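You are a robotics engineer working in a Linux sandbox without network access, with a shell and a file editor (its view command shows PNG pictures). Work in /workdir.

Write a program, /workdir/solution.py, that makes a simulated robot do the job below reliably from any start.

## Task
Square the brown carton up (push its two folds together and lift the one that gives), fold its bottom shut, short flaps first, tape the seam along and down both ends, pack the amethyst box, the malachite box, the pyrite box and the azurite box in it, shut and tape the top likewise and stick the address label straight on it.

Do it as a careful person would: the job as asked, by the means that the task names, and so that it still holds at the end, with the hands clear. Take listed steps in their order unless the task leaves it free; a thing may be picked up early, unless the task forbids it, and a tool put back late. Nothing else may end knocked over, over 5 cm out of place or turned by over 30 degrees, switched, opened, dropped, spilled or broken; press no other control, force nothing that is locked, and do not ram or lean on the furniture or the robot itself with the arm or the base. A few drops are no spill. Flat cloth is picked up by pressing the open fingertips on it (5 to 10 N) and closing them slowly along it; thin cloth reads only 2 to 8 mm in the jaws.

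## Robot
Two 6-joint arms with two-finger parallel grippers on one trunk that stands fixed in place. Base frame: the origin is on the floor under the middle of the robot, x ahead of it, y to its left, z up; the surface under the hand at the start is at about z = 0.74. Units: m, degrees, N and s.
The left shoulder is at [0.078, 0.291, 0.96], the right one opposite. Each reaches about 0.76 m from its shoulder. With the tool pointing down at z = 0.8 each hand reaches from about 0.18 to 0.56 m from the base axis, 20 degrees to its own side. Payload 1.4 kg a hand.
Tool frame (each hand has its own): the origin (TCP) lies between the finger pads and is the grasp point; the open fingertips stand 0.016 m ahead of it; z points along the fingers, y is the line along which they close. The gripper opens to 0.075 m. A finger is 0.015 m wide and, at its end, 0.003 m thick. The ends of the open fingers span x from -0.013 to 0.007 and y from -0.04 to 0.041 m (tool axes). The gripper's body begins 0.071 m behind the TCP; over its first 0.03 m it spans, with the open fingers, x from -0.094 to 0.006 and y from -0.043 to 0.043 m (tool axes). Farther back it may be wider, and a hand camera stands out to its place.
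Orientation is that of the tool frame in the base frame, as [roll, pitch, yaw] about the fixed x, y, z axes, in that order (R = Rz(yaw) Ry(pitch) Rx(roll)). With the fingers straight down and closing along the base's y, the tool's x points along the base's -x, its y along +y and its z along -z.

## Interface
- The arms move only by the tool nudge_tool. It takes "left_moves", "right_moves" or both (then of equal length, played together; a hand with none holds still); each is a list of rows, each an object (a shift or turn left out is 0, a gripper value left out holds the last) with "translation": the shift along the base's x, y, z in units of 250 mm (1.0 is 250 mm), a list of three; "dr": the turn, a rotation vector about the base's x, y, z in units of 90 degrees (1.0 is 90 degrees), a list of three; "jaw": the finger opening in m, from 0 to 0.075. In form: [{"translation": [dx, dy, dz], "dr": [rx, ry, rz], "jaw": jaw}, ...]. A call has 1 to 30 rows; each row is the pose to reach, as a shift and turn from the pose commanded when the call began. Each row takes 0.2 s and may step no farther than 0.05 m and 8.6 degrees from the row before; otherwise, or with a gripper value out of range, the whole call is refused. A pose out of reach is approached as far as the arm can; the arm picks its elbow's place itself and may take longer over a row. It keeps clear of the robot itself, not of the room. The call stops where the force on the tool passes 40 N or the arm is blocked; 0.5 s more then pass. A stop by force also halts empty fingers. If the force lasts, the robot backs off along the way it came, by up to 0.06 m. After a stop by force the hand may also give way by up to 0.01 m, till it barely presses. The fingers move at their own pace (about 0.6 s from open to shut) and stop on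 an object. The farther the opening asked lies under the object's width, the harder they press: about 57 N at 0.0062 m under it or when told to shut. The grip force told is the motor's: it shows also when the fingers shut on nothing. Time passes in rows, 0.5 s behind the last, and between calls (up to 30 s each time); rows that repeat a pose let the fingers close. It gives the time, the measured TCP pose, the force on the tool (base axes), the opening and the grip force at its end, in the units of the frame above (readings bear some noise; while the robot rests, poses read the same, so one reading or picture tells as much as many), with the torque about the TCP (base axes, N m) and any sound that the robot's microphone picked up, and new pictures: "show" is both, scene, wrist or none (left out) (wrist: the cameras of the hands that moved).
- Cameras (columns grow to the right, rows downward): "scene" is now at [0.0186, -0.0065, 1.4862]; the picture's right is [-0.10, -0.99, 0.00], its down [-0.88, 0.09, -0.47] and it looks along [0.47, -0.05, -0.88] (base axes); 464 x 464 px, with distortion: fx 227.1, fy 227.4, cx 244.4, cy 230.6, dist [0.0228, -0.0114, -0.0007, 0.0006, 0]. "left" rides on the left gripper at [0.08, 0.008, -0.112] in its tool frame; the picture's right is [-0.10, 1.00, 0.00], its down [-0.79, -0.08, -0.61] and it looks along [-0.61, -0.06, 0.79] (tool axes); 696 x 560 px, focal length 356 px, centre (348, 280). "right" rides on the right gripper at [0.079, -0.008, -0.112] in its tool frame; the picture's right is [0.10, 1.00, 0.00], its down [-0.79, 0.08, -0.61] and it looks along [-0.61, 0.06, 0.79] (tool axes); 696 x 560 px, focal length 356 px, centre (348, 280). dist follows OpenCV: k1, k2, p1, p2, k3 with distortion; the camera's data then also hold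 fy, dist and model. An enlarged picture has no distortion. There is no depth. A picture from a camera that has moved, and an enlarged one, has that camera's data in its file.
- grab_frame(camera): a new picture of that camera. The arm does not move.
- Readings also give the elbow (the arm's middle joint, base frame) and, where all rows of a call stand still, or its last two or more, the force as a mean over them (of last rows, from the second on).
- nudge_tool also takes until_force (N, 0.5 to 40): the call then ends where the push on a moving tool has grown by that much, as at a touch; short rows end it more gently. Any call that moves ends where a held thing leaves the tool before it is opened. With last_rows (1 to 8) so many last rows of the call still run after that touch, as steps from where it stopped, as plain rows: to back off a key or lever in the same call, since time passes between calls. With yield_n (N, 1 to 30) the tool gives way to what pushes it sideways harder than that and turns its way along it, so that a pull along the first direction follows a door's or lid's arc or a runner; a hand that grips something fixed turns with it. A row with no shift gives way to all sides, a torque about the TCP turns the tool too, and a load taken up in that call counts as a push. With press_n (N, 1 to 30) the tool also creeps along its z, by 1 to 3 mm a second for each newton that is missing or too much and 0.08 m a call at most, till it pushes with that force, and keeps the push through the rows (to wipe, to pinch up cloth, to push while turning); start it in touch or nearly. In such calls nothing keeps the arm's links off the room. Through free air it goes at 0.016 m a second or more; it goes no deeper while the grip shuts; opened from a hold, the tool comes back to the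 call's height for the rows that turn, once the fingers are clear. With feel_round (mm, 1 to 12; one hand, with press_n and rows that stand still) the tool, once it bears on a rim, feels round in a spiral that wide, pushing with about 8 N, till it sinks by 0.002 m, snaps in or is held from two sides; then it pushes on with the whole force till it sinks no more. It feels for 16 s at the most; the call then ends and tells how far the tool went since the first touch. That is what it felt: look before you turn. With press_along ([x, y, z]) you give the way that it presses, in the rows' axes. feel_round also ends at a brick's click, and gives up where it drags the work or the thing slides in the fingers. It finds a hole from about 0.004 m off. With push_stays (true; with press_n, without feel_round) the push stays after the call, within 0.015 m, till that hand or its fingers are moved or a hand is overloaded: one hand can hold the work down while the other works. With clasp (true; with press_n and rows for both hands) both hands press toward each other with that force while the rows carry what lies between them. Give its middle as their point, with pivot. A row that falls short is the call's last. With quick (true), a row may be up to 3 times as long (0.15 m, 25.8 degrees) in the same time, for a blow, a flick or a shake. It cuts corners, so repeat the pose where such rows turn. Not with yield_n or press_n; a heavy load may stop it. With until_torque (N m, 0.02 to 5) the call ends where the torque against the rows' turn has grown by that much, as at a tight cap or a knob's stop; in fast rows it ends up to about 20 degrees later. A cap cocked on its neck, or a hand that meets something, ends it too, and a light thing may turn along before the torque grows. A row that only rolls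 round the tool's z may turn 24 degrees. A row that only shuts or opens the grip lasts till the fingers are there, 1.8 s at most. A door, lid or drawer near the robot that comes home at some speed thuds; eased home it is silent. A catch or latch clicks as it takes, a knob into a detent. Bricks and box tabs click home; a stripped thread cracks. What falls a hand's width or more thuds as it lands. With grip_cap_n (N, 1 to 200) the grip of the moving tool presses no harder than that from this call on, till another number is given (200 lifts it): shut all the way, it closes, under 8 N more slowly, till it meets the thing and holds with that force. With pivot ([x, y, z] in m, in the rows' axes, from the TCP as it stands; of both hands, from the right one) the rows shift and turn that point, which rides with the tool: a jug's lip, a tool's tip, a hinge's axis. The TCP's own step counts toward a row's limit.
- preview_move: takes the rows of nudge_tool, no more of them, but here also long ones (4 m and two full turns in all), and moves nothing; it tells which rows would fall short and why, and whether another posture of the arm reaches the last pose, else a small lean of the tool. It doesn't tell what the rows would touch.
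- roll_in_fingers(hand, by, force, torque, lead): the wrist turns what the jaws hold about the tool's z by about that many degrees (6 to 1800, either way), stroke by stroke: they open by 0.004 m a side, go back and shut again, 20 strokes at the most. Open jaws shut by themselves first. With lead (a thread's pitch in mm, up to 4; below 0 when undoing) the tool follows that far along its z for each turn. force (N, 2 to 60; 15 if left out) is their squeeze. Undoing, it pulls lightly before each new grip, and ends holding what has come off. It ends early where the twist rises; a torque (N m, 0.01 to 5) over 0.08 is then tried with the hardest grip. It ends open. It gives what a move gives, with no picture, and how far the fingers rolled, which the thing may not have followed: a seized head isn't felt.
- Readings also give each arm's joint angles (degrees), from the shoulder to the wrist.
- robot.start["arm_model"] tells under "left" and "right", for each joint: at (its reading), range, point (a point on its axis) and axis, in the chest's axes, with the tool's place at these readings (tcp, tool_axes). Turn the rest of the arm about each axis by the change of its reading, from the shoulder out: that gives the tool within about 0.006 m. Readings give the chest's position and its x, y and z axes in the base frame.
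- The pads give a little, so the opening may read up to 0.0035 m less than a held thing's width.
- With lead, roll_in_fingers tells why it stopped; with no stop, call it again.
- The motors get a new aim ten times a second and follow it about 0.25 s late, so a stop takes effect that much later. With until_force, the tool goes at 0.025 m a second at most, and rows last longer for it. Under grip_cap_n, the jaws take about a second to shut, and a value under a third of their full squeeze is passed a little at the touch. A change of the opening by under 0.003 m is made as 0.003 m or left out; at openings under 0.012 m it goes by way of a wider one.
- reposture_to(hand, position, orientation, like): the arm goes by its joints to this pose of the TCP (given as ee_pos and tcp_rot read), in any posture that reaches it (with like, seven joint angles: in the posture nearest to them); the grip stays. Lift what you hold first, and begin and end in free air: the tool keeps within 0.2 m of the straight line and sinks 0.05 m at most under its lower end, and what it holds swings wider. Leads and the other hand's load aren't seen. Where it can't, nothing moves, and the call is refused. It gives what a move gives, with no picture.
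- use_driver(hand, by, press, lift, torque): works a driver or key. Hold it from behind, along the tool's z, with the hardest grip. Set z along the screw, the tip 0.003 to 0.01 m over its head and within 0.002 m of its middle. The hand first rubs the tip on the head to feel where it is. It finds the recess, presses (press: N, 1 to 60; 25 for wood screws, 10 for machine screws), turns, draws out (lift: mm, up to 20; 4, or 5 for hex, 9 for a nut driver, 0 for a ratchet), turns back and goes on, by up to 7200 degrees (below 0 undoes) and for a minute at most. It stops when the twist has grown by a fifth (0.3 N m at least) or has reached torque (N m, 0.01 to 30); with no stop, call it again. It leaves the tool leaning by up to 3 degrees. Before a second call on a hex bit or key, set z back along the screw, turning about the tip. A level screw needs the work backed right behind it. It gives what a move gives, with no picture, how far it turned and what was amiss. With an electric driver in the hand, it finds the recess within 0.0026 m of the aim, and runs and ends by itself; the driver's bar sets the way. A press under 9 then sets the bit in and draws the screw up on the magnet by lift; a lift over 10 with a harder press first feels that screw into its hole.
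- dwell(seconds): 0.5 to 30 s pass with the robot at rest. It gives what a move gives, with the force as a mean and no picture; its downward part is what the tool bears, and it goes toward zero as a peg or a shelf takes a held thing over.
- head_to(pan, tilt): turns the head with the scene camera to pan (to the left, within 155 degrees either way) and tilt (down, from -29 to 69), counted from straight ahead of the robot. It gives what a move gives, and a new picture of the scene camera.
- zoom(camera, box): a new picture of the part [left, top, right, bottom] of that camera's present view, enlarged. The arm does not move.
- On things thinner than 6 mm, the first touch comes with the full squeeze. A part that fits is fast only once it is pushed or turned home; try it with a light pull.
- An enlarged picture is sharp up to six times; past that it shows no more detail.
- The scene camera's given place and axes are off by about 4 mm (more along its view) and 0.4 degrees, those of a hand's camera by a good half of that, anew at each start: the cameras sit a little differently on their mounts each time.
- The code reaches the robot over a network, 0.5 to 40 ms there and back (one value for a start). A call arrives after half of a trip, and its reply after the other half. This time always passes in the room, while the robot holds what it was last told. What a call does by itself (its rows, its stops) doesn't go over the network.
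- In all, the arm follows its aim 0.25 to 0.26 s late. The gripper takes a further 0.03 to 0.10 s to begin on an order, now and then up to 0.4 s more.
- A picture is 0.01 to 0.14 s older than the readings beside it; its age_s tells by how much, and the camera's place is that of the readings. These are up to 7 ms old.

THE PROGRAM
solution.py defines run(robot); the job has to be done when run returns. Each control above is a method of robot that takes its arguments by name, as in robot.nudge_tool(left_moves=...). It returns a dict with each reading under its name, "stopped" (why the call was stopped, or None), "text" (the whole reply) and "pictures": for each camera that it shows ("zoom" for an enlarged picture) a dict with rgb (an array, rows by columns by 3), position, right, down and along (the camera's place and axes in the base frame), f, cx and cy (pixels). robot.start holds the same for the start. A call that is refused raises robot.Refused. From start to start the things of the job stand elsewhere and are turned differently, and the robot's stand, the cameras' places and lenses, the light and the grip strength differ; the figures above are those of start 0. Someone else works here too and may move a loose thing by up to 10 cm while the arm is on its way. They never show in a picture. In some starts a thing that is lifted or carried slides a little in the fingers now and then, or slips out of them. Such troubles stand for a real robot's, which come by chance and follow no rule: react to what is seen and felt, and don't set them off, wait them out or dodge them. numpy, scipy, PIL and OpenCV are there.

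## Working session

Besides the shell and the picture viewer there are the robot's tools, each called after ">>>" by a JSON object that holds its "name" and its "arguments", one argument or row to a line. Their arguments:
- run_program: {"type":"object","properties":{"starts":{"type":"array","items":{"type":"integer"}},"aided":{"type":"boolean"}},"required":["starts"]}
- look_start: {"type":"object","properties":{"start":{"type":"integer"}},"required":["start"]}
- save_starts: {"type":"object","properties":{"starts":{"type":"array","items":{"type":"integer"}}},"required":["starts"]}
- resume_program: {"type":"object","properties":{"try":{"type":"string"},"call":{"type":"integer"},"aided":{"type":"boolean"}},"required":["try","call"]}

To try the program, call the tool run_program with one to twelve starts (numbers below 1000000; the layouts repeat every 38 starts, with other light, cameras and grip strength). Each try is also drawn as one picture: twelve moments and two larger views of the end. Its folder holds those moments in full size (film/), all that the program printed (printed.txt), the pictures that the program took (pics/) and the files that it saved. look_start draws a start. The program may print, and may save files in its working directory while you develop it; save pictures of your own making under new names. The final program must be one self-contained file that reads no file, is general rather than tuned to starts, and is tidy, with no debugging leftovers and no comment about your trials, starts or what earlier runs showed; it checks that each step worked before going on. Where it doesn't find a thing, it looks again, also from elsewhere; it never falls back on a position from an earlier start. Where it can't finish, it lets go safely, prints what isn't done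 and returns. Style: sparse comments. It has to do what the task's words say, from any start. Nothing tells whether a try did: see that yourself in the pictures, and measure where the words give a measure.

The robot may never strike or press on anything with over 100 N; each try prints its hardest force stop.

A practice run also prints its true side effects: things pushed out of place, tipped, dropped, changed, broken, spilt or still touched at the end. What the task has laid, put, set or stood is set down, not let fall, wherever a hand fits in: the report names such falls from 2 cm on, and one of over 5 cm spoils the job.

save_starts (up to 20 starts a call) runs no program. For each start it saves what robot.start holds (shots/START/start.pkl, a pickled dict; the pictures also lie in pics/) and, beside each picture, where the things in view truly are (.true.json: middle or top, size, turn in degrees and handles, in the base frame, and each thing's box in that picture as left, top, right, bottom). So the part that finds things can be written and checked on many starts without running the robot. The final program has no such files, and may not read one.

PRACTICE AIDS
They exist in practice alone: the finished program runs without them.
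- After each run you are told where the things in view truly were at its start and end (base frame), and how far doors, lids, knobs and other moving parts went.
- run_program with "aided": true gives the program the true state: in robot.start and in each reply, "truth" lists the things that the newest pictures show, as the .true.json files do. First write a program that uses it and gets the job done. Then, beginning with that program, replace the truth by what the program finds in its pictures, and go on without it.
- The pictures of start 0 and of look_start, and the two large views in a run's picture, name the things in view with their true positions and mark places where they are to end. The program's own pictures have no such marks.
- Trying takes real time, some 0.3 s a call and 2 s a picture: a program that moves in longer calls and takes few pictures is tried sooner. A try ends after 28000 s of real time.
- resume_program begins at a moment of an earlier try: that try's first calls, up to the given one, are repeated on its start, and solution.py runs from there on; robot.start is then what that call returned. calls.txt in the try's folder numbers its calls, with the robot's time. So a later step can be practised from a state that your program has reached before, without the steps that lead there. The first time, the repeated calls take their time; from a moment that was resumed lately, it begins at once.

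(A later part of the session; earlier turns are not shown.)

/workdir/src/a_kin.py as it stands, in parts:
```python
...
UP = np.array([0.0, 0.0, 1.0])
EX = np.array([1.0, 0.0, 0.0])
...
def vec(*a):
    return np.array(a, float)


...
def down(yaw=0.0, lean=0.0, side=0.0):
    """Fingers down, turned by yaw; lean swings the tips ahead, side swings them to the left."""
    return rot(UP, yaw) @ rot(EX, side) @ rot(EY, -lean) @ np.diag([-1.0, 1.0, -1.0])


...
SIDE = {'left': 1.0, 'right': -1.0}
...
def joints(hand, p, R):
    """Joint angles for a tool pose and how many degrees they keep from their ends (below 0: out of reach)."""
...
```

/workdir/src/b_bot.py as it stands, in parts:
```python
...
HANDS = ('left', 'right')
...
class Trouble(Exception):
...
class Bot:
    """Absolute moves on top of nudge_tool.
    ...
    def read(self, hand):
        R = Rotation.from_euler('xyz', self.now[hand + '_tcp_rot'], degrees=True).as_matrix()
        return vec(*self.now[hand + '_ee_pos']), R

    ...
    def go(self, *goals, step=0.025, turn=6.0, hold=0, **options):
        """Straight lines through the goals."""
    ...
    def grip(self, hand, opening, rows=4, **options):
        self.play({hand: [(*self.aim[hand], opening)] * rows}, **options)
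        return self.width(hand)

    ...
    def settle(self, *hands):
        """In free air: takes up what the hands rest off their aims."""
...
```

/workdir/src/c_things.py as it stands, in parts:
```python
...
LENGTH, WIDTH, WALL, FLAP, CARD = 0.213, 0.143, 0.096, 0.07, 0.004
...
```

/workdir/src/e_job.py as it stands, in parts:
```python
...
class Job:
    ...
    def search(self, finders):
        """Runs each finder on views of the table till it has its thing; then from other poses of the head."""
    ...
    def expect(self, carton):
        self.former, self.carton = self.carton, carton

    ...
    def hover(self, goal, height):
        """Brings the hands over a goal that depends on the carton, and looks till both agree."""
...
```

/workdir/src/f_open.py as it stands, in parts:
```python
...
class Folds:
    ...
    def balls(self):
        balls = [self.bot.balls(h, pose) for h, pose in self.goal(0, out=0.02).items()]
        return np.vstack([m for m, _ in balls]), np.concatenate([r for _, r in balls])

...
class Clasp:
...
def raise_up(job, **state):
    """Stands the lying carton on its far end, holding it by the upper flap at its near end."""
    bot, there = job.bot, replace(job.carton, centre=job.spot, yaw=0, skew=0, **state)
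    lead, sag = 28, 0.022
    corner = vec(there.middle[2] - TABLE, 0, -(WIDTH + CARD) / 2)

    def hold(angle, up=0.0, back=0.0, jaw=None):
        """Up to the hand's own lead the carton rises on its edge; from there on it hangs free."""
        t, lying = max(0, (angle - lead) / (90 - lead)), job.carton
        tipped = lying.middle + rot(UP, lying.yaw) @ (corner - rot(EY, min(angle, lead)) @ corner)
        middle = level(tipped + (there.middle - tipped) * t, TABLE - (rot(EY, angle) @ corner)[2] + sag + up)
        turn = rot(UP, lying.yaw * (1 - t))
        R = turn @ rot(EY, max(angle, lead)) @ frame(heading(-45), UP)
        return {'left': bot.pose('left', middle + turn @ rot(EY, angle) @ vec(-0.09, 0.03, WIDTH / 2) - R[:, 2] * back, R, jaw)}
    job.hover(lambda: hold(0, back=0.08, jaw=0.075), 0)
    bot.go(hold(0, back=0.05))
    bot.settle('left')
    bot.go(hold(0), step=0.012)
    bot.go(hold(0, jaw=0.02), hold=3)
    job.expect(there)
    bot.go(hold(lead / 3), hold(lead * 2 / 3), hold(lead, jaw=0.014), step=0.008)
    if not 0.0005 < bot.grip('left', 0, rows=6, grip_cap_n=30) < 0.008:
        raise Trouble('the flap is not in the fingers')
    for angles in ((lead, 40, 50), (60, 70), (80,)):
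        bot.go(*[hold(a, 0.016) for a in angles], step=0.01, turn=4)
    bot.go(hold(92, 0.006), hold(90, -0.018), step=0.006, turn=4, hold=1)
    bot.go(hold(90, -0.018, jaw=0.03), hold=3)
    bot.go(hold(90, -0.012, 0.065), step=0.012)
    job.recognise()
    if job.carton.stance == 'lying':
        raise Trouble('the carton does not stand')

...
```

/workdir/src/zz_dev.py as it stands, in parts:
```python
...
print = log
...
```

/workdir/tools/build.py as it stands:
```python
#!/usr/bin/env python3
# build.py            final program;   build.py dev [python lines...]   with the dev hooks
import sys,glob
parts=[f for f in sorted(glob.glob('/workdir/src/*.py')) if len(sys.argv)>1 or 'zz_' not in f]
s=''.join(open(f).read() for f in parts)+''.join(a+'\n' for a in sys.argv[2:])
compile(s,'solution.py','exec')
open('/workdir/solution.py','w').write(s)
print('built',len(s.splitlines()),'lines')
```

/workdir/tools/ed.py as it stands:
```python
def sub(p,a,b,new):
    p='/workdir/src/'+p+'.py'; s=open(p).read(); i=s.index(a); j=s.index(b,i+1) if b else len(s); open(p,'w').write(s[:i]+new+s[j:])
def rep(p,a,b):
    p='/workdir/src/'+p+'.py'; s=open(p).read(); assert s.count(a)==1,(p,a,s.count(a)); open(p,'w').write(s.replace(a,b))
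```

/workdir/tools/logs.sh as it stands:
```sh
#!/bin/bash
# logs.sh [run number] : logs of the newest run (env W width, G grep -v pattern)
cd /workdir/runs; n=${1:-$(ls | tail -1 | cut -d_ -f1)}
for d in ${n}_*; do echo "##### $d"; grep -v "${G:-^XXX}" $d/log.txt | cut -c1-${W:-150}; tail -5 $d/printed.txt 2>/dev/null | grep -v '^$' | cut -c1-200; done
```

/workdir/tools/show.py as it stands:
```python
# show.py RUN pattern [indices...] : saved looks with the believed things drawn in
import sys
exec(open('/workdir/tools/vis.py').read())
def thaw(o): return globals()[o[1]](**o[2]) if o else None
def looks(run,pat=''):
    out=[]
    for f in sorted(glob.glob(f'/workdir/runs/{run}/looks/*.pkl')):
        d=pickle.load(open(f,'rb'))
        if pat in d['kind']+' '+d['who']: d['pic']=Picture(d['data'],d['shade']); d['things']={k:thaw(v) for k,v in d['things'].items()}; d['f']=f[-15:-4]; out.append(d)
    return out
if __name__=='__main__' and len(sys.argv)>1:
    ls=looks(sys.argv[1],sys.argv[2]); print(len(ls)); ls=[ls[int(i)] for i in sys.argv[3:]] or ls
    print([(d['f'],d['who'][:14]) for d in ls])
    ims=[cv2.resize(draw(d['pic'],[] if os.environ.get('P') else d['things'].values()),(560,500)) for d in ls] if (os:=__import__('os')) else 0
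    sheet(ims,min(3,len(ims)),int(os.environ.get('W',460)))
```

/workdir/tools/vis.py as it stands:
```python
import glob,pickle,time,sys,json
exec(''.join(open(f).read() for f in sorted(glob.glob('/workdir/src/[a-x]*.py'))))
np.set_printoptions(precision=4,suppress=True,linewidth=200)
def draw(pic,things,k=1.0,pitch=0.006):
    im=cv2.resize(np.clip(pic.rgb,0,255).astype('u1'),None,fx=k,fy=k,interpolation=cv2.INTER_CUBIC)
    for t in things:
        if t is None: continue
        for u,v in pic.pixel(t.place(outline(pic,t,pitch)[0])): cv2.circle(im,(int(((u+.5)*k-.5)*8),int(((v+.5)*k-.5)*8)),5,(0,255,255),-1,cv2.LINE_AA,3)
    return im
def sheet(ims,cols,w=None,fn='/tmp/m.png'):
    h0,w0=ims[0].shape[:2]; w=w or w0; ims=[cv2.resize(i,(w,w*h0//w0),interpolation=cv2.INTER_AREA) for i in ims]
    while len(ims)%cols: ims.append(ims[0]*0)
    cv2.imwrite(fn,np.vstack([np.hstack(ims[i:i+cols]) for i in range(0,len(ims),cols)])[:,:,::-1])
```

```bash
cd /workdir && G='^==\|cam\|offsets\|hover' W=140 tools/logs.sh; grep -h raise_up runs/089_start12/moves.txt | head -14 | cut -c1-130; tail -4 runs/089_start25/moves.txt | cut -c1-150
```

```text
##### 089_start1
  147 see square_up<DO ly[400 -103] y3 s0 sc0.56 err  y-88 t0 W? B?/-0/?/0 T?/?/?/?
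  183 see recognise<raise_up<stand_u bo[361 -68] y0 s-3 sc0.53 err[3 1] C[362 -67 859] y-90 t90 W87 B0/-0/0/-2 T0/?/?/0
   tip -39 57 C[362 -68 859] y-90 t90 W87 B0/-0/0/? T0/-0/1/?
  205 see recognise<lay_down<DO ly[390 -82] y3 s-5 sc0.58 err[2 2] C[394 -82 814] y-88 t180 W84 B0/-0/0/? T0/-0/1/?
  237 see recognise<raise_up<DO bo[363 -78] y1 s5 sc0.55 err[3 0] C[364 -77 859] y-89 t90 W86 B?/-0/0/? T-0/0/-2/0
end 237.2 C[364 -77 859] y-89 t90 W86 B?/-0/0/? T-0/0/-2/0
##### 089_start12
  161 see square_up<DO ly[339 -122] y8 s-3 sc0.60 err[-2 -4] C[342 -120 814] y-82 t0 W? B?/-0/0/0 T?/-0/?/?
  196 see recognise<raise_up<stand_u bo[373 -112] y3 s-8 sc0.56 err[1 -2] C[372 -112 859] y-87 t90 W83 B0/-0/0/0 T-0/?/?/1
  209 see straighten<stand_up<DO bo[370 -109] y2 s0 sc0.51 err[1 -4] C[368 -108 859] y-88 t90 W92 B0/-0/0/0 T-0/0/?/?
   tip -39 57 C[368 -106 859] y-89 t90 W89 B0/-0/0/? T-0/0/1/?
  230 see recognise<lay_down<DO ly[388 -108] y2 s-11 sc0.60 err[-1 -3] C[388 -108 812] y-88 t180 W80 B0/-0/0/? T-0/0/1/?
  261 see recognise<raise_up<DO bo[377 -115] y2 s5 sc0.54 err[2 -3] C[376 -114 859] y-88 t90 W85 B?/-0/?/1 T-0/0/-0/1
end 261.1 C[376 -114 859] y-88 t90 W85 B?/-0/?/1 T-0/0/-0/1
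##### 089_start25
   !! reach slide_flat<come_to_folds<push_open<square_up<DO right -1 [ -0.  21. 141.  16.  71.   3.]
   !! reach slide_flat<come_to_folds<push_open<square_up<DO right -5 [ -0.  18. 144.  12.  69.   3.]
  118 see square_up<DO ly[359 -113] y-10 s-3 sc0.58 err[-1 -2] C[346 -110 814] y-100 t0 W? B?/0/0/0 T?/-0/?/0
  TROUBLE the flap is not in the fingers
FAILED Trouble('the flap is not in the fingers')
C[357 -106 814] y-106 t0 W90 B0/0/0/-0 T0/?/?/0
##### 089_start7
   !! reach take_box<move_box<clear_boxes<come_to_folds<push right 1 [ 20.  78.  30.  39.  62. -36.]
   !! reach grip<take_box<move_box<clear_boxes<come_to_folds right 1 [ 20.  78.  30.  39.  62. -36.]
  222 see square_up<DO ly[354 -144] y-4 s0 sc0.59 err[-2 -4] C[357 -136 814] y86 t0 W92 B0/?/?/0 T0/?/0/0
  254 see recognise<raise_up<stand_u bo[357 -152] y3 s0 sc0.44 err[3 -5] C[354 -142 859] y93 t90 W87 B?/0/?/0 T0/0/0/-1
   tip -39 57 C[354 -140 859] y93 t90 W89 B0/0/1/? T0/0/0/?
  278 see recognise<lay_down<stand_u ly[366 -135] y-3 s0 sc0.66 err[-2 -2] C[368 -128 814] y86 t180 W89 B0/0/1/? T0/1/0/?
  310 see recognise<raise_up<stand_u bo[357 -147] y5 s-8 sc0.55 err[1 -1] C[357 -140 859] y95 t90 W81 B-0/0/0/1 T0/?/0/?
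  322 see straighten<stand_up<DO bo[349 -137] y2 s3 sc0.47 err[1 -2] C[349 -130 859] y91 t90 W93 B-0/0/0/1 T0/1/?/?
   tip -39 57 C[349 -128 859] y92 t90 W87 B-0/0/?/1 T0/1/?/1
  344 see recognise<lay_down<DO ly[368 -141] y-2 s-11 sc0.64 err[-2 -2] C[370 -134 812] W79 B-0/1/?/1 T0/1/1/1
  378 see recognise<raise_up<DO bo[354 -150] y3 s3 sc0.46 err[2 -2] C[354 -143 859] y93 t90 W87 B-0/?/1/? T0/1/1/-1
end 377.9 C[354 -143 859] y93 t90 W87 B-0/?/1/? T0/1/1/-1
168 travel<travel<hover<raise_up<s l[187 -55 938] e[-2 -0 5] w75  C[342 -120 814] y-82 t0 W92 B0/-0/0/0 T0/?/?/0 
168 settle<hover<raise_up<stand_up l[189 -56 932] e[-0 -0 -1] w75  C[342 -120 814] y-82 t0 W92 B0/-0/0/0 T0/?/?/0 
170 raise_up<stand_up<DO l[212 -72 922] e[1 3 -1] w75  C[342 -120 814] y-82 t0 W92 B0/-0/0/0 T0/?/?/0 
170 settle<raise_up<stand_up<DO l[210 -75 923] e[-0 -1 -1] w75  C[342 -120 814] y-82 t0 W92 B0/-0/0/0 T0/?/?/0 
172 raise_up<stand_up<DO l[246 -105 906] e[-0 0 -1] w75  C[342 -120 814] y-82 t0 W92 B0/-0/0/0 T0/?/?/0 
177 raise_up<stand_up<DO l[246 -106 904] e[-0 -1 -3] w22  C[347 -120 820] y-83 t3 W91 B0/-0/0/-1 T0/?/?/0 
182 raise_up<stand_up<DO l[370 -81 983] e[-2 -1 -4] w15  C[417 -107 861] y-95 t30 W85 B0/-0/0/-1 T0/?/?/0 
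184 grip<raise_up<stand_up<DO l[370 -80 982] e[-2 -0 -6] w3  C[423 -106 864] y-93 t30 W83 B0/-0/0/-0 T0/?/?/0 
186 raise_up<stand_up<DO l[395 -80 1021] e[-3 0 -9] w3  C[401 -104 894] y-91 t52 W83 B0/-0/0/-0 T0/?/?/0 
188 raise_up<stand_up<DO l[420 -79 1018] e[-2 1 -5] w3  C[385 -105 896] y-90 t71 W83 B0/-0/0/-0 T0/?/?/0 
189 raise_up<stand_up<DO l[431 -79 1004] e[-1 1 -5] w3  C[378 -106 888] y-89 t80 W83 B0/-0/0/-1 T0/?/?/0 
192 raise_up<stand_up<DO l[444 -84 966] e[2 -4 14] w3  C[373 -109 863] y-87 t92 W83 B0/-0/0/1 T0/?/?/1 
194 raise_up<stand_up<DO l[444 -84 967] e[2 -4 14] w30  C[372 -112 859] y-87 t90 W83 B0/-0/0/0 T-0/?/?/1 
196 raise_up<stand_up<DO l[441 -36 998] e[-1 -2 -6] w30  C[372 -112 859] y-87 t90 W83 B0/-0/0/0 T-0/?/?/1 
128 raise_up<stand_up<DO l[276 -67 907] e[-1 1 -0] w75  C[346 -110 814] y-100 t0 W92 B0/0/0/0 T0/?/?/0 
133 raise_up<stand_up<DO l[276 -68 907] e[-0 -0 -0] w22  C[357 -106 814] y-106 t0 W90 B0/0/0/-0 T0/?/?/0 
137 raise_up<stand_up<DO l[371 -41 987] e[-1 -1 -1] w15  C[357 -106 814] y-106 t0 W90 B0/0/0/-0 T0/?/?/0 
139 grip<raise_up<stand_up<DO l[372 -41 988] e[-1 -1 -0] w0  C[357 -106 814] y-106 t0 W90 B0/0/0/-0 T0/?/?/0 
```

```bash
cd /workdir && python3 - <<'E'
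exec(open('tools/ed.py').read())
sub('f_open','    job.hover(lambda: hold(0, back=0.08','    for angles in','''    job.hover(lambda: hold(0, back=0.08, jaw=0.075), 0)
    bot.go(hold(0, -0.008, 0.05))
    bot.settle('left')
    bot.go(hold(0, -0.012), step=0.012)
    bot.grip('left', 0, rows=7, grip_cap_n=9)
    job.expect(there)
    bot.go(hold(lead / 3), hold(lead * 2 / 3), hold(lead), step=0.008)
    if not 0.0005 < bot.grip('left', 0, grip_cap_n=30) < 0.008:
        raise Trouble('the flap is not in the fingers')
''')
rep('f_open',"vec(-0.09, 0.03, WIDTH / 2)","vec(-0.088, 0.025, WIDTH / 2)")
rep('f_open',"lead, sag = 28, 0.022","lead, sag = 25, 0.02")
E
python3 tools/build.py dev
```

```text
built 1998 lines
```

>>> {"name": "run_program", "arguments": {
  "starts": [25,4,8,20],
  "aided": true
}}

```text
start 25: the program ran to its end; ended at 281 s after 138 calls; force stops 0; side effects: swap gun is still touched; picture: runs/090_start25/film.png
truly, at the start (base frame, m): brown carton middle [0.38, -0.085, 0.742], turned -90.0 degrees; amethyst box middle [0.243, 0.207, 0.757], turned -125.0 degrees; brown carton inside top [0.337, -0.085, 0.813], turned -90.0 degrees; malachite box middle [0.48, 0.277, 0.757], turned 17.0 degrees; pyrite box middle [0.351, 0.201, 0.757], turned 128.0 degrees; azurite box middle [0.358, 0.311, 0.757], turned 54.0 degrees; address label middle [0.51, 0.17, 0.815], turned -90.0 degrees; brown carton left bottom flap middle [0.3, -0.05, 0.748], turned to 0.0 degrees (shut 90.0, open 0.0); brown carton front bottom flap middle [0.296, -0.085, 0.742], turned to 0.0 degrees (shut 90.0, open 0.0); brown carton left wall middle [0.38, -0.05, 0.748], turned to 2.0 degrees (shut 90.0, open 0.0); brown carton left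 top flap middle [0.459, -0.05, 0.748], turned to 0.0 degrees (shut 90.0, open 0.0); brown carton back bottom flap middle [0.296, -0.225, 0.751], turned to 0.0 degrees (shut 90.0, open 0.0); brown carton front top flap middle [0.463, -0.085, 0.742], turned to 0.0 degrees (shut 90.0, open 0.0); brown carton back wall middle [0.38, -0.225, 0.751], turned to 178.0 degrees (shut 90.0, open 0.0); label feeder middle [0.536, 0.17, 0.777], turned -90.0 degrees; brown carton back top flap middle [0.463, -0.225, 0.751], turned to 0.0 degrees (shut 90.0, open 0.0)
truly, at the end (base frame, m): brown carton middle [0.285, -0.084, 0.859], turned -86.0 degrees; amethyst box middle [0.243, 0.207, 0.757], turned -125.0 degrees; malachite box middle [0.302, 0.121, 0.757], turned -179.0 degrees; pyrite box middle [0.351, 0.201, 0.757], turned 128.0 degrees; azurite box middle [0.358, 0.311, 0.757], turned 54.0 degrees; address label middle [0.51, 0.17, 0.815], turned -90.0 degrees; red tape gun middle [0.386, -0.304, 0.984], turned 149.0 degrees; brown carton right bottom flap middle [0.36, -0.149, 0.896], turned to 100.9 degrees (shut 90.0, open 0.0); brown carton right wall middle [0.364, -0.183, 0.859], turned to 91.8 degrees (shut 90.0, open 0.0); brown carton back bottom flap middle [0.404, -0.071, 0.934], turned to 41.3 degrees (shut 90.0, open 0.0); brown carton front bottom flap middle [0.308, -0.083, 0.934], turned to 40.8 degrees (shut 90.0, open 0.0); brown carton back wall middle [0.428, -0.069, 0.859], turned to 88.2 degrees (shut 90.0, open 0.0); brown carton left bottom flap middle [0.352, -0.005, 0.897], turned to 99.5 degrees (shut 90.0, open 0.0); brown carton back top flap middle [0.427, -0.069, 0.775], turned to 1.7 degrees (shut 90.0, open 0.0); brown carton front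 top flap middle [0.285, -0.084, 0.775], turned to 0.8 degrees (shut 90.0, open 0.0); brown carton left wall middle [0.348, 0.03, 0.859], turned to 91.8 degrees (shut 90.0, open 0.0)
truly, parts that move: brown carton left bottom flap turns from 90 (shut) to 0 (open) degrees: 0 at the start, 0 to 163.7 on the way, 99.5 at the end; brown carton front bottom flap turns from 90 (shut) to 0 (open) degrees: 0 at the start, 0 to 71.1 on the way, 40.8 at the end; brown carton left wall turns from 90 (shut) to 0 (open) degrees: 2 at the start, 2 to 135 on the way, 91.8 at the end; brown carton left top flap turns from 90 (shut) to 0 (open) degrees: 0 at the start, 0 to 0 on the way, 0 at the end; brown carton back bottom flap turns from 90 (shut) to 0 (open) degrees: 0 at the start, -7.8 to 79.7 on the way, 41.3 at the end; brown carton front top flap turns from 90 (shut) to 0 (open) degrees: 0 at the start, 0 to 1 on the way, 0.8 at the end; brown carton back wall turns from 90 (shut) to 0 (open) degrees: 178 at the start, 45 to 178 on the way, 88.2 at the end; brown carton back top flap turns from 90 (shut) to 0 (open) degrees: 0 at the start, 0 to 1.7 on the way, 1.7 at the end

start 4: the program ran to its end; ended at 949 s after 478 calls; force stops 0; side effects: none; picture: runs/090_start4/film.png
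truly, at the start (base frame, m): brown carton middle [0.43, -0.035, 0.742], turned -90.0 degrees; amethyst box middle [0.335, 0.172, 0.757], turned -85.0 degrees; brown carton inside top [0.387, -0.035, 0.813], turned -90.0 degrees; malachite box middle [0.328, 0.37, 0.757], turned -53.0 degrees; pyrite box middle [0.577, 0.111, 0.757], turned 16.0 degrees; azurite box middle [0.462, 0.319, 0.757], turned -9.0 degrees; address label middle [0.56, 0.22, 0.815], turned -90.0 degrees; brown carton left bottom flap middle [0.35, 0.0, 0.748], turned to 0.0 degrees (shut 90.0, open 0.0); brown carton front bottom flap middle [0.346, -0.035, 0.742], turned to 0.0 degrees (shut 90.0, open 0.0); brown carton left wall middle [0.429, 0.0, 0.748], turned to 2.0 degrees (shut 90.0, open 0.0); brown carton back bottom flap middle [0.346, -0.175, 0.751], turned to 0.0 degrees (shut 90.0, open 0.0); brown carton back wall middle [0.43, -0.175, 0.751], turned to 178.0 degrees (shut 90.0, open 0.0); brown carton left top flap middle [0.509, 0.0, 0.748], turned to 0.0 degrees (shut 90.0, open 0.0); brown carton front top flap middle [0.513, -0.035, 0.742], turned to 0.0 degrees (shut 90.0, open 0.0); label feeder middle [0.586, 0.22, 0.777], turned -90.0 degrees; brown carton back top flap middle [0.513, -0.175, 0.751], turned to 0.0 degrees (shut 90.0, open 0.0)
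truly, at the end (base frame, m): brown carton middle [0.303, -0.075, 0.79], turned 94.0 degrees; amethyst box middle [0.415, -0.088, 0.763], turned -173.0 degrees; brown carton inside top [0.375, -0.07, 0.748], turned 94.0 degrees; malachite box middle [0.342, -0.092, 0.763], turned 2.0 degrees; pyrite box middle [0.343, -0.042, 0.764], turned 3.0 degrees; azurite box middle [0.412, -0.037, 0.763], turned -175.0 degrees; address label middle [0.56, 0.22, 0.815], turned -90.0 degrees; brown carton back wall middle [0.447, -0.065, 0.79], turned to 90.0 degrees (shut 90.0, open 0.0); brown carton back top flap middle [0.411, -0.067, 0.838], turned to 90.6 degrees (shut 90.0, open 0.0); brown carton front top flap middle [0.339, -0.073, 0.838], turned to 90.8 degrees (shut 90.0, open 0.0); brown carton left top flap middle [0.38, -0.142, 0.827], turned to 100.8 degrees (shut 90.0, open 0.0); brown carton front bottom flap middle [0.339, -0.073, 0.742], turned to 90.1 degrees (shut 90.0, open 0.0); brown carton right top flap middle [0.37, 0.001, 0.83], turned to 96.4 degrees (shut 90.0, open 0.0); brown carton left bottom flap middle [0.38, -0.141, 0.745], turned to 89.8 degrees (shut 90.0, open 0.0); brown carton left wall middle [0.383, -0.177, 0.79], turned to 90.0 degrees (shut 90.0, open 0.0); brown carton right bottom flap middle [0.37, 0.001, 0.745], turned to 89.8 degrees (shut 90.0, open 0.0)
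truly, parts that move: brown carton left bottom flap turns from 90 (shut) to 0 (open) degrees: 0 at the start, 0 to 165.6 on the way, 89.8 at the end; brown carton front bottom flap turns from 90 (shut) to 0 (open) degrees: 0 at the start, -1 to 91.3 on the way, 90.1 at the end; brown carton left wall turns from 90 (shut) to 0 (open) degrees: 2 at the start, 2 to 135 on the way, 90 at the end; brown carton back bottom flap turns from 90 (shut) to 0 (open) degrees: 0 at the start, -12.2 to 91.2 on the way, 90.1 at the end; brown carton back wall turns from 90 (shut) to 0 (open) degrees: 178 at the start, 45 to 178 on the way, 90 at the end; brown carton left top flap turns from 90 (shut) to 0 (open) degrees: 0 at the start, 0 to 165.9 on the way, 100.8 at the end; brown carton front top flap turns from 90 (shut) to 0 (open) degrees: 0 at the start, 0 to 90.8 on the way, 90.8 at the end; brown carton back top flap turns from 90 (shut) to 0 (open) degrees: 0 at the start, -11.1 to 90.6 on the way, 90.6 at the end

start 8: the program ran to its end; ended at 551 s after 268 calls; force stops 0; side effects: none; picture: runs/090_start8/film.png
truly, at the start (base frame, m): brown carton middle [0.508, -0.171, 0.742], turned -128.0 degrees; amethyst box middle [0.341, 0.006, 0.757], turned -158.0 degrees; brown carton inside top [0.475, -0.145, 0.813], turned -128.0 degrees; malachite box middle [0.364, 0.126, 0.757], turned 101.0 degrees; pyrite box middle [0.522, 0.074, 0.757], turned -105.0 degrees; azurite box middle [0.489, 0.199, 0.757], turned 14.0 degrees; address label middle [0.65, 0.14, 0.815], turned -98.0 degrees; brown carton back bottom flap middle [0.356, -0.229, 0.751], turned to 0.0 degrees (shut 90.0, open 0.0); brown carton front bottom flap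 middle [0.442, -0.119, 0.742], turned to 0.0 degrees (shut 90.0, open 0.0); brown carton left bottom flap middle [0.467, -0.094, 0.748], turned to 0.0 degrees (shut 90.0, open 0.0); brown carton back wall middle [0.421, -0.281, 0.751], turned to 178.0 degrees (shut 90.0, open 0.0); brown carton left wall middle [0.53, -0.144, 0.748], turned to 2.0 degrees (shut 90.0, open 0.0); brown carton back top flap middle [0.487, -0.333, 0.751], turned to 0.0 degrees (shut 90.0, open 0.0); brown carton front top flap middle [0.574, -0.224, 0.742], turned to 0.0 degrees (shut 90.0, open 0.0); brown carton left top flap middle [0.593, -0.194, 0.748], turned to 0.0 degrees (shut 90.0, open 0.0); label feeder middle [0.676, 0.136, 0.777], turned -98.0 degrees
truly, at the end (base frame, m): brown carton middle [0.434, -0.086, 0.859], turned 91.0 degrees; amethyst box middle [0.357, 0.292, 0.757], turned 180.0 degrees; brown carton inside top [0.361, -0.086, 0.899], turned 91.0 degrees; malachite box middle [0.36, 0.195, 0.757], turned 180.0 degrees; pyrite box middle [0.522, 0.074, 0.757], turned -105.0 degrees; azurite box middle [0.489, 0.199, 0.757], turned 14.0 degrees; address label middle [0.65, 0.14, 0.815], turned -98.0 degrees; brown carton left wall middle [0.363, -0.192, 0.857], turned to 88.9 degrees (shut 90.0, open 0.0); brown carton left bottom flap middle [0.362, -0.157, 0.896], turned to 98.8 degrees (shut 90.0, open 0.0); brown carton left top flap middle [0.365, -0.191, 0.777], turned to 2.0 degrees (shut 90.0, open 0.0); brown carton back wall middle [0.29, -0.085, 0.855], turned to 91.1 degrees (shut 90.0, open 0.0)
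truly, parts that move: brown carton back bottom flap turns from 90 (shut) to 0 (open) degrees: 0 at the start, -11 to 91.1 on the way, 90.9 at the end; brown carton front bottom flap turns from 90 (shut) to 0 (open) degrees: 0 at the start, 0 to 89.4 on the way, 89.4 at the end; brown carton left bottom flap turns from 90 (shut) to 0 (open) degrees: 0 at the start, 0 to 162.9 on the way, 98.8 at the end; brown carton back wall turns from 90 (shut) to 0 (open) degrees: 178 at the start, 45 to 178 on the way, 91.1 at the end; brown carton left wall turns from 90 (shut) to 0 (open) degrees: 2 at the start, 2 to 135 on the way, 88.9 at the end; brown carton back top flap turns from 90 (shut) to 0 (open) degrees: 0 at the start, 0 to 1.8 on the way, 0.7 at the end; brown carton front top flap turns from 90 (shut) to 0 (open) degrees: 0 at the start, -1.6 to 0 on the way, -0.6 at the end; brown carton left top flap turns from 90 (shut) to 0 (open) degrees: 0 at the start, -0.4 to 3 on the way, 2 at the end

start 20: the program ran to its end; ended at 1011 s after 505 calls; force stops 0; side effects: none; picture: runs/090_start20/film.png
truly, at the start (base frame, m): brown carton middle [0.438, -0.086, 0.742], turned -90.0 degrees; amethyst box middle [0.364, 0.314, 0.757], turned 108.0 degrees; brown carton inside top [0.395, -0.086, 0.813], turned -90.0 degrees; malachite box middle [0.282, 0.254, 0.757], turned 84.0 degrees; pyrite box middle [0.581, 0.089, 0.757], turned -91.0 degrees; azurite box middle [0.338, 0.129, 0.757], turned 132.0 degrees; address label middle [0.442, 0.123, 0.815], turned -85.0 degrees; brown carton left bottom flap middle [0.357, -0.051, 0.748], turned to 0.0 degrees (shut 90.0, open 0.0); brown carton front bottom flap middle [0.354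, -0.087, 0.742], turned to 0.0 degrees (shut 90.0, open 0.0); brown carton left wall middle [0.437, -0.051, 0.748], turned to 2.0 degrees (shut 90.0, open 0.0); brown carton back bottom flap middle [0.355, -0.226, 0.751], turned to 0.0 degrees (shut 90.0, open 0.0); label feeder middle [0.467, 0.126, 0.777], turned -85.0 degrees; brown carton left top flap middle [0.517, -0.05, 0.748], turned to 0.0 degrees (shut 90.0, open 0.0); brown carton back wall middle [0.438, -0.226, 0.751], turned to 178.0 degrees (shut 90.0, open 0.0); brown carton front top flap middle [0.521, -0.085, 0.742], turned to 0.0 degrees (shut 90.0, open 0.0); brown carton back top flap middle [0.522, -0.225, 0.751], turned to 0.0 degrees (shut 90.0, open 0.0)
truly, at the end (base frame, m): brown carton middle [0.292, -0.092, 0.79], turned 93.0 degrees; amethyst box middle [0.402, -0.107, 0.763], turned 4.0 degrees; brown carton inside top [0.364, -0.087, 0.748], turned 93.0 degrees; malachite box middle [0.326, -0.058, 0.764], turned 3.0 degrees; pyrite box middle [0.327, -0.112, 0.763], turned 1.0 degrees; azurite box middle [0.398, -0.047, 0.764], turned 4.0 degrees; address label middle [0.442, 0.123, 0.815], turned -85.0 degrees; brown carton back wall middle [0.436, -0.084, 0.79], turned to 89.9 degrees (shut 90.0, open 0.0); brown carton back top flap middle [0.4, -0.086, 0.838], turned to 90.6 degrees (shut 90.0, open 0.0); brown carton front top flap middle [0.328, -0.09, 0.838], turned to 90.6 degrees (shut 90.0, open 0.0); brown carton back bottom flap middle [0.4, -0.086, 0.742], turned to 90.1 degrees (shut 90.0, open 0.0); brown carton left top flap middle [0.368, -0.159, 0.828], turned to 99.8 degrees (shut 90.0, open 0.0); brown carton right top flap middle [0.36, -0.017, 0.832],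 turned to 93.7 degrees (shut 90.0, open 0.0); brown carton front bottom flap middle [0.328, -0.09, 0.742], turned to 90.1 degrees (shut 90.0, open 0.0); brown carton left bottom flap middle [0.368, -0.159, 0.745], turned to 89.8 degrees (shut 90.0, open 0.0); brown carton left wall middle [0.37, -0.194, 0.79], turned to 90.1 degrees (shut 90.0, open 0.0)
truly, parts that move: brown carton left bottom flap turns from 90 (shut) to 0 (open) degrees: 0 at the start, 0 to 164.7 on the way, 89.8 at the end; brown carton front bottom flap turns from 90 (shut) to 0 (open) degrees: 0 at the start, 0 to 91.1 on the way, 90.1 at the end; brown carton left wall turns from 90 (shut) to 0 (open) degrees: 2 at the start, 2 to 135 on the way, 90.1 at the end; brown carton back bottom flap turns from 90 (shut) to 0 (open) degrees: 0 at the start, -13.2 to 91 on the way, 90.1 at the end; brown carton left top flap turns from 90 (shut) to 0 (open) degrees: 0 at the start, 0 to 164.2 on the way, 99.8 at the end; brown carton back wall turns from 90 (shut) to 0 (open) degrees: 178 at the start, 45 to 178 on the way, 89.9 at the end; brown carton front top flap turns from 90 (shut) to 0 (open) degrees: 0 at the start, -0.4 to 90.6 on the way, 90.6 at the end; brown carton back top flap turns from 90 (shut) to 0 (open) degrees: 0 at the start, -7 to 90.6 on the way, 90.6 at the end
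```

```bash
cd /workdir; for s in 4 20; do echo "#### $s"; grep -v 'hover<\|  at \|straighten<' runs/090_start$s/log.txt | awk '/== 5 /{f=1} f' | grep -v "see pack\|see fold_shut" | cut -c1-140 | awk 'NR>0' | tail -42; done; tail -4 runs/090_start25/log.txt | cut -c1-150; tail -22 runs/090_start8/log.txt | cut -c1-150
```

```text
#### 4
   roller [14 4 0]
  297 see stroke<tape_end<DO bo[385 -71] y-1 s-1 sc0.55 err[0 -3] C[388 -72 859] y-91 t90 W90 B102/102/91/90 T?/?/1/?
  352 see end_is_taped<tape_end<DO bo[385 -71] y-1 s-1 sc0.50 err  y-91 t90 W? B?/104/?/? T?/-0/?/?
   wall 0.0 -0.006 #################################....................
   seam 0.57 0.6 0.6 0.61 0.62 0.63 0.64 0.67
== 6 turn_round t=351.6
  375 see turn_round<DO bo[373 -93] y9 s-1 sc0.50 err[0 -1] C[376 -96 859] y100 t90 W90 B104/?/?/91 T0/?/?/1
== 7 tape_end t=389.6
   gun 0.77 [-4 -1 -7] 1
  411 see stroke<tape_end<DO bo[371 -67] y1 s0 sc0.47 err[1 -1] C[373 -70 859] y91 t90 W90 B103/103/91/91 T0/?/?/?
   roller [12 13 0]
  424 see stroke<tape_end<DO bo[372 -68] y2 s0 sc0.47 err[1 -2] C[374 -70 859] y91 t90 W90 B103/103/91/91 T?/-0/?/?
  480 see end_is_taped<tape_end<DO bo[371 -68] y1 s0 sc0.43 err[1 -3] C[374 -70 859] y91 t90 W90 B103/?/?/91 T0/?/?/?
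   wall 0.004 -0.006 ...###############################...................
   seam 0.58 0.59 0.59 0.61 0.61 0.64 0.63 0.65
== 8 turn_upright t=479.7
   tip -39 57 C[374 -68 859] y91 t90 W90 B103/103/91/91 T0/-0/?/?
  501 see recognise<lay_down<turn_up ly[380 -67] y0 s0 sc0.65 err[-1 -1] C[384 -69 814] y90 t0 W90 B102/?/91/91 T0/-0/?/0
  533 see recognise<raise_up<turn_up up[380 -73] y-1 s0 sc0.61 err[2 -2] C[382 -74 790] y89 t90 W90 B102/102/?/? T0/-0/1/1
== 9 pack t=532.6
   stow 0.53 [-0 4 3] 1
   in mal[-36 14 769]y-1
   stow 0.51 [-2 2 3] 0
   in mal[-35 15 769]y-1 pyr[-31 -35 776]y-1
   stow 0.54 [-1 5 2] 1
   in ame[39 14 768]y0 mal[-36 16 768]y-2 pyr[-31 -35 775]y-1
   stow 0.53 [-1 6 2] 1
   in ame[39 18 768]y1 mal[-36 16 768]y-2 pyr[-31 -34 773]y-2 azu[39 -33 773]y0
== 10 fold_shut t=710.0
   pinch 3.8 [Pinch(hand='left', near=1.0, slant=20, flip=1), Pinch(hand='right', near=-1.0, slant=25, flip=1)]
== 11 tape_end t=837.5
   gun 0.78 [2 -7 -5] -1
  873 see stroke<tape_end<DO up[367 -68] y4 s0 sc0.38 err[-3 -2] C[374 -70 790] y94 t90 W90 B90/?/?/90 T101/86/36/40
   roller [10 4 0]
  886 see stroke<tape_end<DO up[371 -68] y4 s0 sc0.49 err[-1 -2] C[375 -70 790] y94 t90 W? B?/90/90/? T101/90/90/90
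  941 see end_is_taped<tape_end<DO up[372 -69] y4 s0 sc0.46 err  y94 t90 W90 B?/?/?/? T101/?/?/?
   wall 0.004 -0.004 ...#################################################
   seam 0.58 0.61 0.6 0.63 0.61 0.62 0.62 0.67
== 12 turn_round t=941.2
  TROUBLE a move ended early: left hand out of reach, approached as far as the arm can
FAILED Trouble('a move ended early: left hand out of reach, approached as far as the arm can')
C[375 -70 790] y94 t90 W90 B90/?/90/90 T101/96/91/91
#### 20
   roller [-9 4 0]
  374 see stroke<tape_end<DO bo[380 -90] y-0 s0 sc0.57 err[2 -2] C[374 -90 859] y-91 t90 W90 B100/102/91/90 T?/?/-0/?
  426 see end_is_taped<tape_end<DO bo[379 -90] y-1 s0 sc0.50 err  y-91 t90 W? B?/103/91/? T?/-0/?/?
   wall 0.0 -0.008 #################################.....................
   seam 0.56 0.6 0.62 0.62 0.59 0.63 0.64 0.64
== 6 turn_round t=426.1
  450 see turn_round<DO bo[370 -111] y10 s0 sc0.50 err[1 -3] C[364 -110 859] y100 t90 W90 B100/?/?/91 T0/?/?/1
== 7 tape_end t=465.4
   gun 0.79 [11 -2 4] 2
  488 see stroke<tape_end<DO bo[370 -88] y0 s0 sc0.49 err[1 -2] C[365 -88 859] y90 t90 W90 B100/102/91/91 T0/?/?/?
   roller [4 4 0]
  501 see stroke<tape_end<DO bo[374 -88] y0 s0 sc0.47 err[1 -2] C[368 -88 859] y90 t90 W90 B100/102/91/91 T?/-0/?/?
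  554 see end_is_taped<tape_end<DO bo[373 -89] y0 s0 sc0.45 err[2 -3] C[367 -88 859] y90 t90 W90 B100/?/?/91 T0/?/?/?
   wall 0.0 -0.01 ...###############################.....................
   seam 0.56 0.58 0.63 0.65 0.62 0.63 0.64 0.65
== 8 turn_upright t=554.3
   tip -39 57 C[367 -88 859] y90 t90 W90 B100/102/91/91 T0/-0/?/?
  576 see recognise<lay_down<turn_up ly[376 -89] y-1 s0 sc0.60 err[-0 -5] C[372 -88 814] y89 t0 W90 B100/?/?/91 T0/-0/?/-1
  609 see recognise<raise_up<turn_up up[379 -93] y-1 s0 sc0.57 err[1 -3] C[374 -92 790] y89 t90 W90 B99/101/?/? T0/-0/0/1
== 9 pack t=609.3
   stow 0.57 [1 3 -2] 2
   in pyr[-37 19 768]y-2
   stow 0.57 [-1 3 0] 2
   in mal[-36 -33 773]y-1 pyr[-37 20 767]y-3
   stow 0.57 [4 12 -3] 1
   in ame[39 15 766]y0 mal[-36 -32 772]y-1 pyr[-37 20 767]y-3
   stow 0.56 [4 10 -5] 1
   in ame[39 21 766]y-1 mal[-36 -32 769]y-1 pyr[-38 20 766]y-3 azu[38 -38 769]y0
== 10 fold_shut t=783.9
   pinch 0.3 [Pinch(hand='left', near=1.0, slant=35, flip=1), Pinch(hand='right', near=-1.0, slant=35, flip=1)]
== 11 tape_end t=900.8
   gun 0.78 [-4 -3 4] 0
  936 see stroke<tape_end<DO up[367 -88] y4 s0 sc0.49 err[-0 -2] C[363 -88 790] y94 t90 W90 B90/?/90/? T100/86/39/45
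   roller [5 4 0]
  950 see stroke<tape_end<DO up[368 -87] y4 s0 sc0.55 err[0 -2] C[364 -88 790] y93 t90 W? B?/90/90/? T100/90/90/90
  1003 see end_is_taped<tape_end<DO up[369 -88] y3 s0 sc0.49 err  y93 t90 W90 B90/?/?/? T100/?/91/?
   wall 0.0 -0.008 ...###################################################
   seam 0.56 0.58 0.61 0.63 0.63 0.66 0.66 0.64
== 12 turn_round t=1003.2
  TROUBLE a move ended early: left hand out of reach, approached as far as the arm can
FAILED Trouble('a move ended early: left hand out of reach, approached as far as the arm can')
C[364 -88 790] y93 t90 W90 B90/?/90/90 T100/94/91/91
  279 see stroke<tape_end<DO bo[371 -80] y6 s0 sc0.47 err[-0 -2] C[356 -77 859] y-86 t90 W? B100/101/41/41 T?/-0/1/?
  TROUBLE the roller of the tape gun is not to be seen
FAILED Trouble('the roller of the tape gun is not to be seen')
C[356 -77 859] y-86 t90 W? B100/101/41/41 T?/-0/?/2
  363 see stroke<tape_end<DO bo[362 -65] y-2 s0 sc0.37 err[-9 -1] C[364 -67 857] y-92 t88 W? B99/98/42/48 T?/1/?/?
   roller [-19 20 0]
  375 see stroke<tape_end<DO bo[369 -61] y-3 s0 sc0.45 err[-3 2] C[364 -66 857] y-92 t88 W89 B99/102/89/91 T?/?/-2/?
  428 see end_is_taped<tape_end<DO bo[369 -66] y-2 s0 sc0.42 err  y-92 t88 W? B?/104/?/? T?/1/?/?
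   wall -0.008 0.014 ..##################################.......
   seam 0.43 0.48 0.54 0.58 0.61 0.64 0.66 0.68
== 6 turn_round t=427.8
  434 see hover<turn_round<DO bo[371 -63] y-4 s0 sc0.45 err[-2 3] C[365 -69 857] y-92 t88 W89 B99/104/89/91 T?/?/-2/2
  451 see turn_round<DO bo[367 -101] y16 s0 sc0.56 err[-3 3] C[362 -106 859] y106 t90 W89 B99/?/?/91 T-0/?/?/1
  459 see hover<take_by_ends<straigh bo[367 -101] y16 s0 sc0.55 err[-3 3] C[362 -106 859] y106 t90 W89 B99/103/89/91 T-0/1/?/?
  467 see straighten<turn_round<DO bo[367 -68] y0 s0 sc0.48 err[-3 2] C[362 -74 857] y91 t92 W89 B99/103/89/91 T-0/1/?/?
== 7 tape_end t=466.9
   gun 0.77 [2 -1 -6] 2
  487 see stroke<tape_end<DO bo[367 -68] y0 s0 sc0.50 err[-3 3] C[362 -74 857] y91 t92 W89 B99/103/89/91 T-0/?/?/?
   roller [-10 22 0]
  499 see stroke<tape_end<DO bo[361 -69] y0 s0 sc0.44 err[-3 2] C[357 -74 857] y91 t92 W89 B99/103/89/91 T?/1/?/?
  550 see end_is_taped<tape_end<DO bo[366 -80] y0 s0 sc0.46 err[-3 3] C[362 -85 857] y91 t92 W89 B99/?/?/? T2/?/?/?
   wall -0.004 0.018 .#####################################...
   seam 0.49 0.54 0.57 0.6 0.63 0.64 -0.0 0.65
  TROUBLE the tape did not take
FAILED Trouble('the tape did not take')
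C[362 -85 857] y91 t92 W89 B99/?/?/? T2/?/?/?
```

```bash
cd /workdir && tail -3 runs/090_start4/moves.txt | cut -c1-150; head -3 runs/090_start8/log.txt; python3 - <<'E'
import sys; sys.argv=sys.argv[:1]
exec(open('tools/show.py').read())
a=[d for d in looks('090_start25','stroke')][-1]
b=looks('090_start8','end_is_taped')
c=looks('090_start4','end_is_taped')
ims=[cv2.resize(draw(d['pic'],[]),(464,464)) for d in (a,b[-2],b[-1],c[-2],c[-1],looks('090_start8','scene stroke')[-1])]
sheet(ims,3,420)
E
```

```text
947 travel<travel<hover<turn_round l[267 -79 868] e[-1 -3 2] w0 r[474 -61 869] e[-2 1 3] w0  C[375 -70 790] y94 t90 W90 B?/?/90/90 T101/96/91/91 
948 settle<hover<turn_round<DO l[268 -77 866] e[0 -1 -0] w0 r[474 -61 866] e[-1 0 0] w0  C[375 -70 790] y94 t90 W90 B?/?/90/90 T101/96/91/91 
949 turn_round<DO l[267 -75 829] e[0 0 0] w0 r[479 -63 822] e[0 0 0] w0  C[375 -70 790] y94 t90 W90 B90/?/90/90 T101/96/91/91 
== 0 survey t=0.0
  cam [-8 -3] flat [470 -224] -39 False spot [370 -70] edge 0.27 gun [571 -428] 33
== 1 calibrate t=5.2
```

View /tmp/m.png

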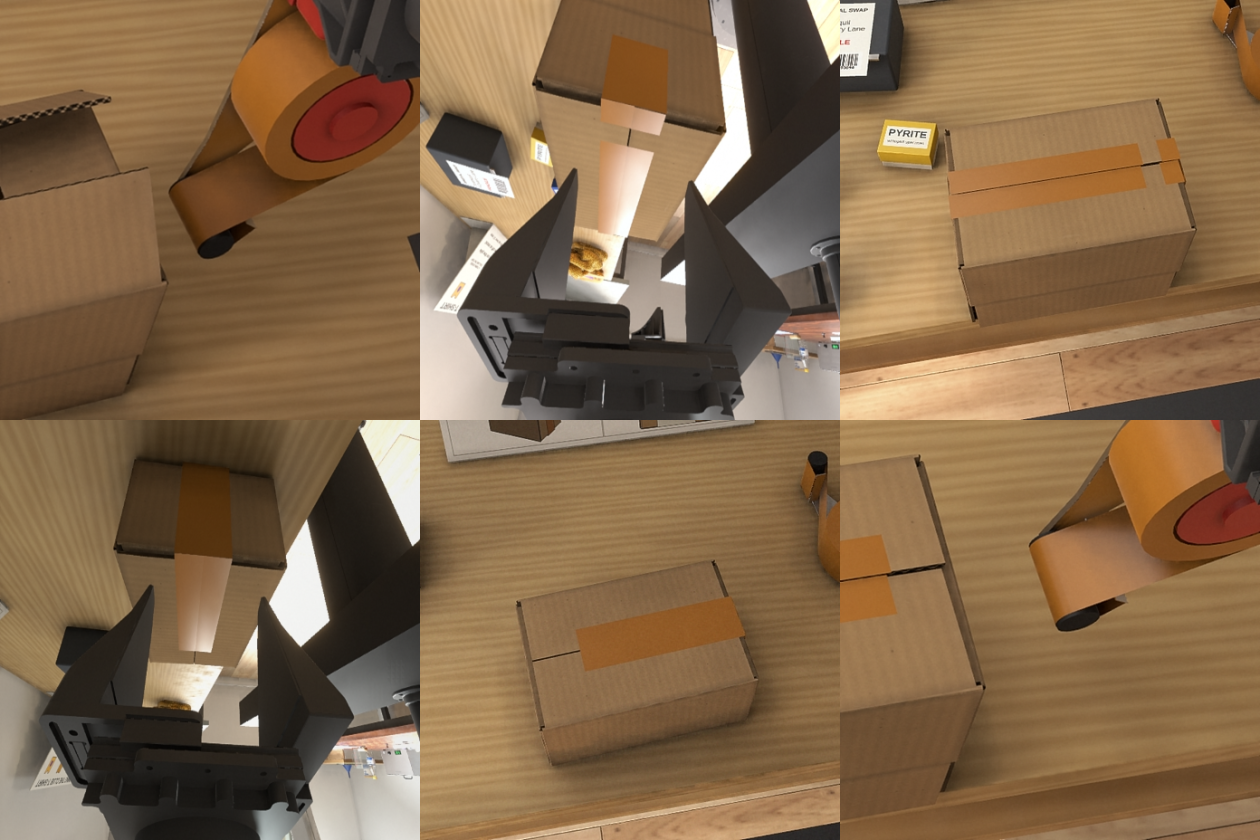

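```bash
cd /workdir && for s in 4 20 8; do echo "## $s"; grep roller runs/090_start$s/log.txt | tr '\n' ' '; echo; python3 - $s <<'E'
import sys,re
rows=[l for l in open(f'/workdir/runs/090_start{sys.argv[1]}/moves.txt') if 'stroke' in l and ' l[' in l and ' r[' in l]
out=[];last=0
for l in rows:
    t=int(l.split()[0]); R=re.search(r'R\[(.*?)\]',l)[1]; C=re.search(r'C\[(.*?)\]',l); 
    if t-last>40: out.append([])
    last=t
    out[-1].append(('b' if 'bring' in l else '')+R.replace(' ',',')+'|'+(C[1].split()[1] if C else '?'))
for o in out: print('  '.join(o))
E
done
```

```text
## 4
   roller [14 4 0]    roller [12 13 0]    roller [10 4 0] 
b131,14,-45|-72  109,15,-43|-72  109,16,-3|-72  115,18,43|-72  b89,19,35|-72  b91,13,26|-72  91,13,21|-72  23,15,21|-72
b122,14,-46|-70  109,15,-46|-70  109,13,-6|-70  110,17,41|-70  b83,16,34|-70  b83,13,27|-70  81,13,22|-70  15,14,22|-70
b132,12,-48|-70  111,13,-44|-70  111,10,-5|-70  115,14,40|-70  b90,14,34|-70  b91,11,28|-70  90,11,20|-70  23,12,20|-70
## 20
   roller [-9 4 0]    roller [4 4 0]    roller [5 4 0] 
b134,-7,-48|-90  114,-10,-49|-90  114,-11,-7|-90  119,-7,37|-90  b92,-8,28|-90  92,-7,16|-90  23,-5,17|-90
b132,6,-46|-88  114,7,-46|-88  114,3,-5|-88  118,9,40|-88  b91,7,32|-88  93,6,17|-88  25,8,17|-88
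b133,6,-46|-88  115,5,-48|-88  115,1,-9|-88  117,7,37|-88  b91,6,32|-88  92,7,16|-88  23,8,16|-88
## 8
   roller [-19 20 0]    roller [-10 22 0] 
b116,-19,-49|-66  106,-21,-52|-66  32,-17,32|-69  98,-16,38|-69  b73,-16,31|-69  84,-22,5|-69  14,-21,8|-69
b113,-12,-45|-74  104,-11,-50|-74  29,-12,30|-88  97,-9,39|-88  b71,-10,31|-88  84,-22,1|-88  14,-20,4|-88
```

```bash
cd /workdir && python3 - <<'E'
import sys; sys.argv=sys.argv[:1]
exec(open('tools/show.py').read())
import os
for run in sorted(os.listdir('runs'))[-40:]:
    for d in looks(run,'scene stroke'):
        if d['who'].startswith('stroke'):
            pic=d['pic']; 
            grey=(np.abs(pic.yellow)<0.25)&(np.abs(pic.red)<0.2)
            c=pic.light[150:330,150:330]; g=grey[150:330,150:330]
            e=cv2.erode(np.where(g,-c,0).astype(np.float32),np.ones((13,13)))
            v,u=np.unravel_index(e.argmax(),e.shape); v+=150;u+=150
            o=cv2.erode(np.where(~g,-c,0).astype(np.float32),np.ones((9,9))).max()
            print(run,(u,v),pic.light[v,u].round(2),pic.red[v,u].round(2),pic.yellow[v,u].round(2),'darkest coloured',-o.round(2))
class B:
    offset={h:np.zeros(3) for h in HANDS}; load={h:() for h in HANDS}
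    pose=Bot.pose; balls=Bot.balls
    def width(s,h): return 0
b=B()
for x,y in ((0.34,-0.14),(0.37,-0.07),(0.44,0),(0.34,0)):
  for lean,side in ((33,33),(22,33),(15,33),(15,25),(8,30)):
    M=vec(x,y,0.839); out=[]
    for h,s in SIDE.items():
        p=b.pose(h,M-EX*0.105-UP*0.018,down(0,lean,-side*s),0); o='right' if h=='left' else 'left'
        q=b.pose(o,M+EX*0.08-UP*0.018,down(0,5,33) if o=='right' else down(0,25,-47),0)
        p2=b.pose(h,M-EX*0.08-UP*0.018,down(0,lean,-side*s),0)
        A,Bq=b.balls(h,p2),b.balls(o,q); g=(np.linalg.norm(A[0][:,None]-Bq[0][None],axis=2)-A[1][:,None]-Bq[1][None]).min()
        out.append(f"{h[0]} room {joints(h,p[0],p[1])[1]:.0f} cam {(p[0]+p[1]@vec(0.08,0,-0.112)).round(3)[[0,2]]} gap {g*1000:.0f}")
    print(x,y,lean,side,*out)
E
```

```text
080_start4 (np.int64(249), np.int64(261)) -1.34 0.1 0.11 darkest coloured -1.49
081_start4 (np.int64(237), np.int64(259)) -1.08 0.08 0.1 darkest coloured -1.41
082_start4 (np.int64(237), np.int64(263)) -1.09 0.05 0.06 darkest coloured -1.35
082_start4 (np.int64(232), np.int64(260)) -1.2 0.06 0.09 darkest coloured -1.37Traceback (most recent call last):
  File "<stdin>", line 5, in <module>
  File "<string>", line 9, in looks
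  File "<string>", line 4, in thaw
TypeError: Carton.__init__() got an unexpected keyword argument 'swing'
```

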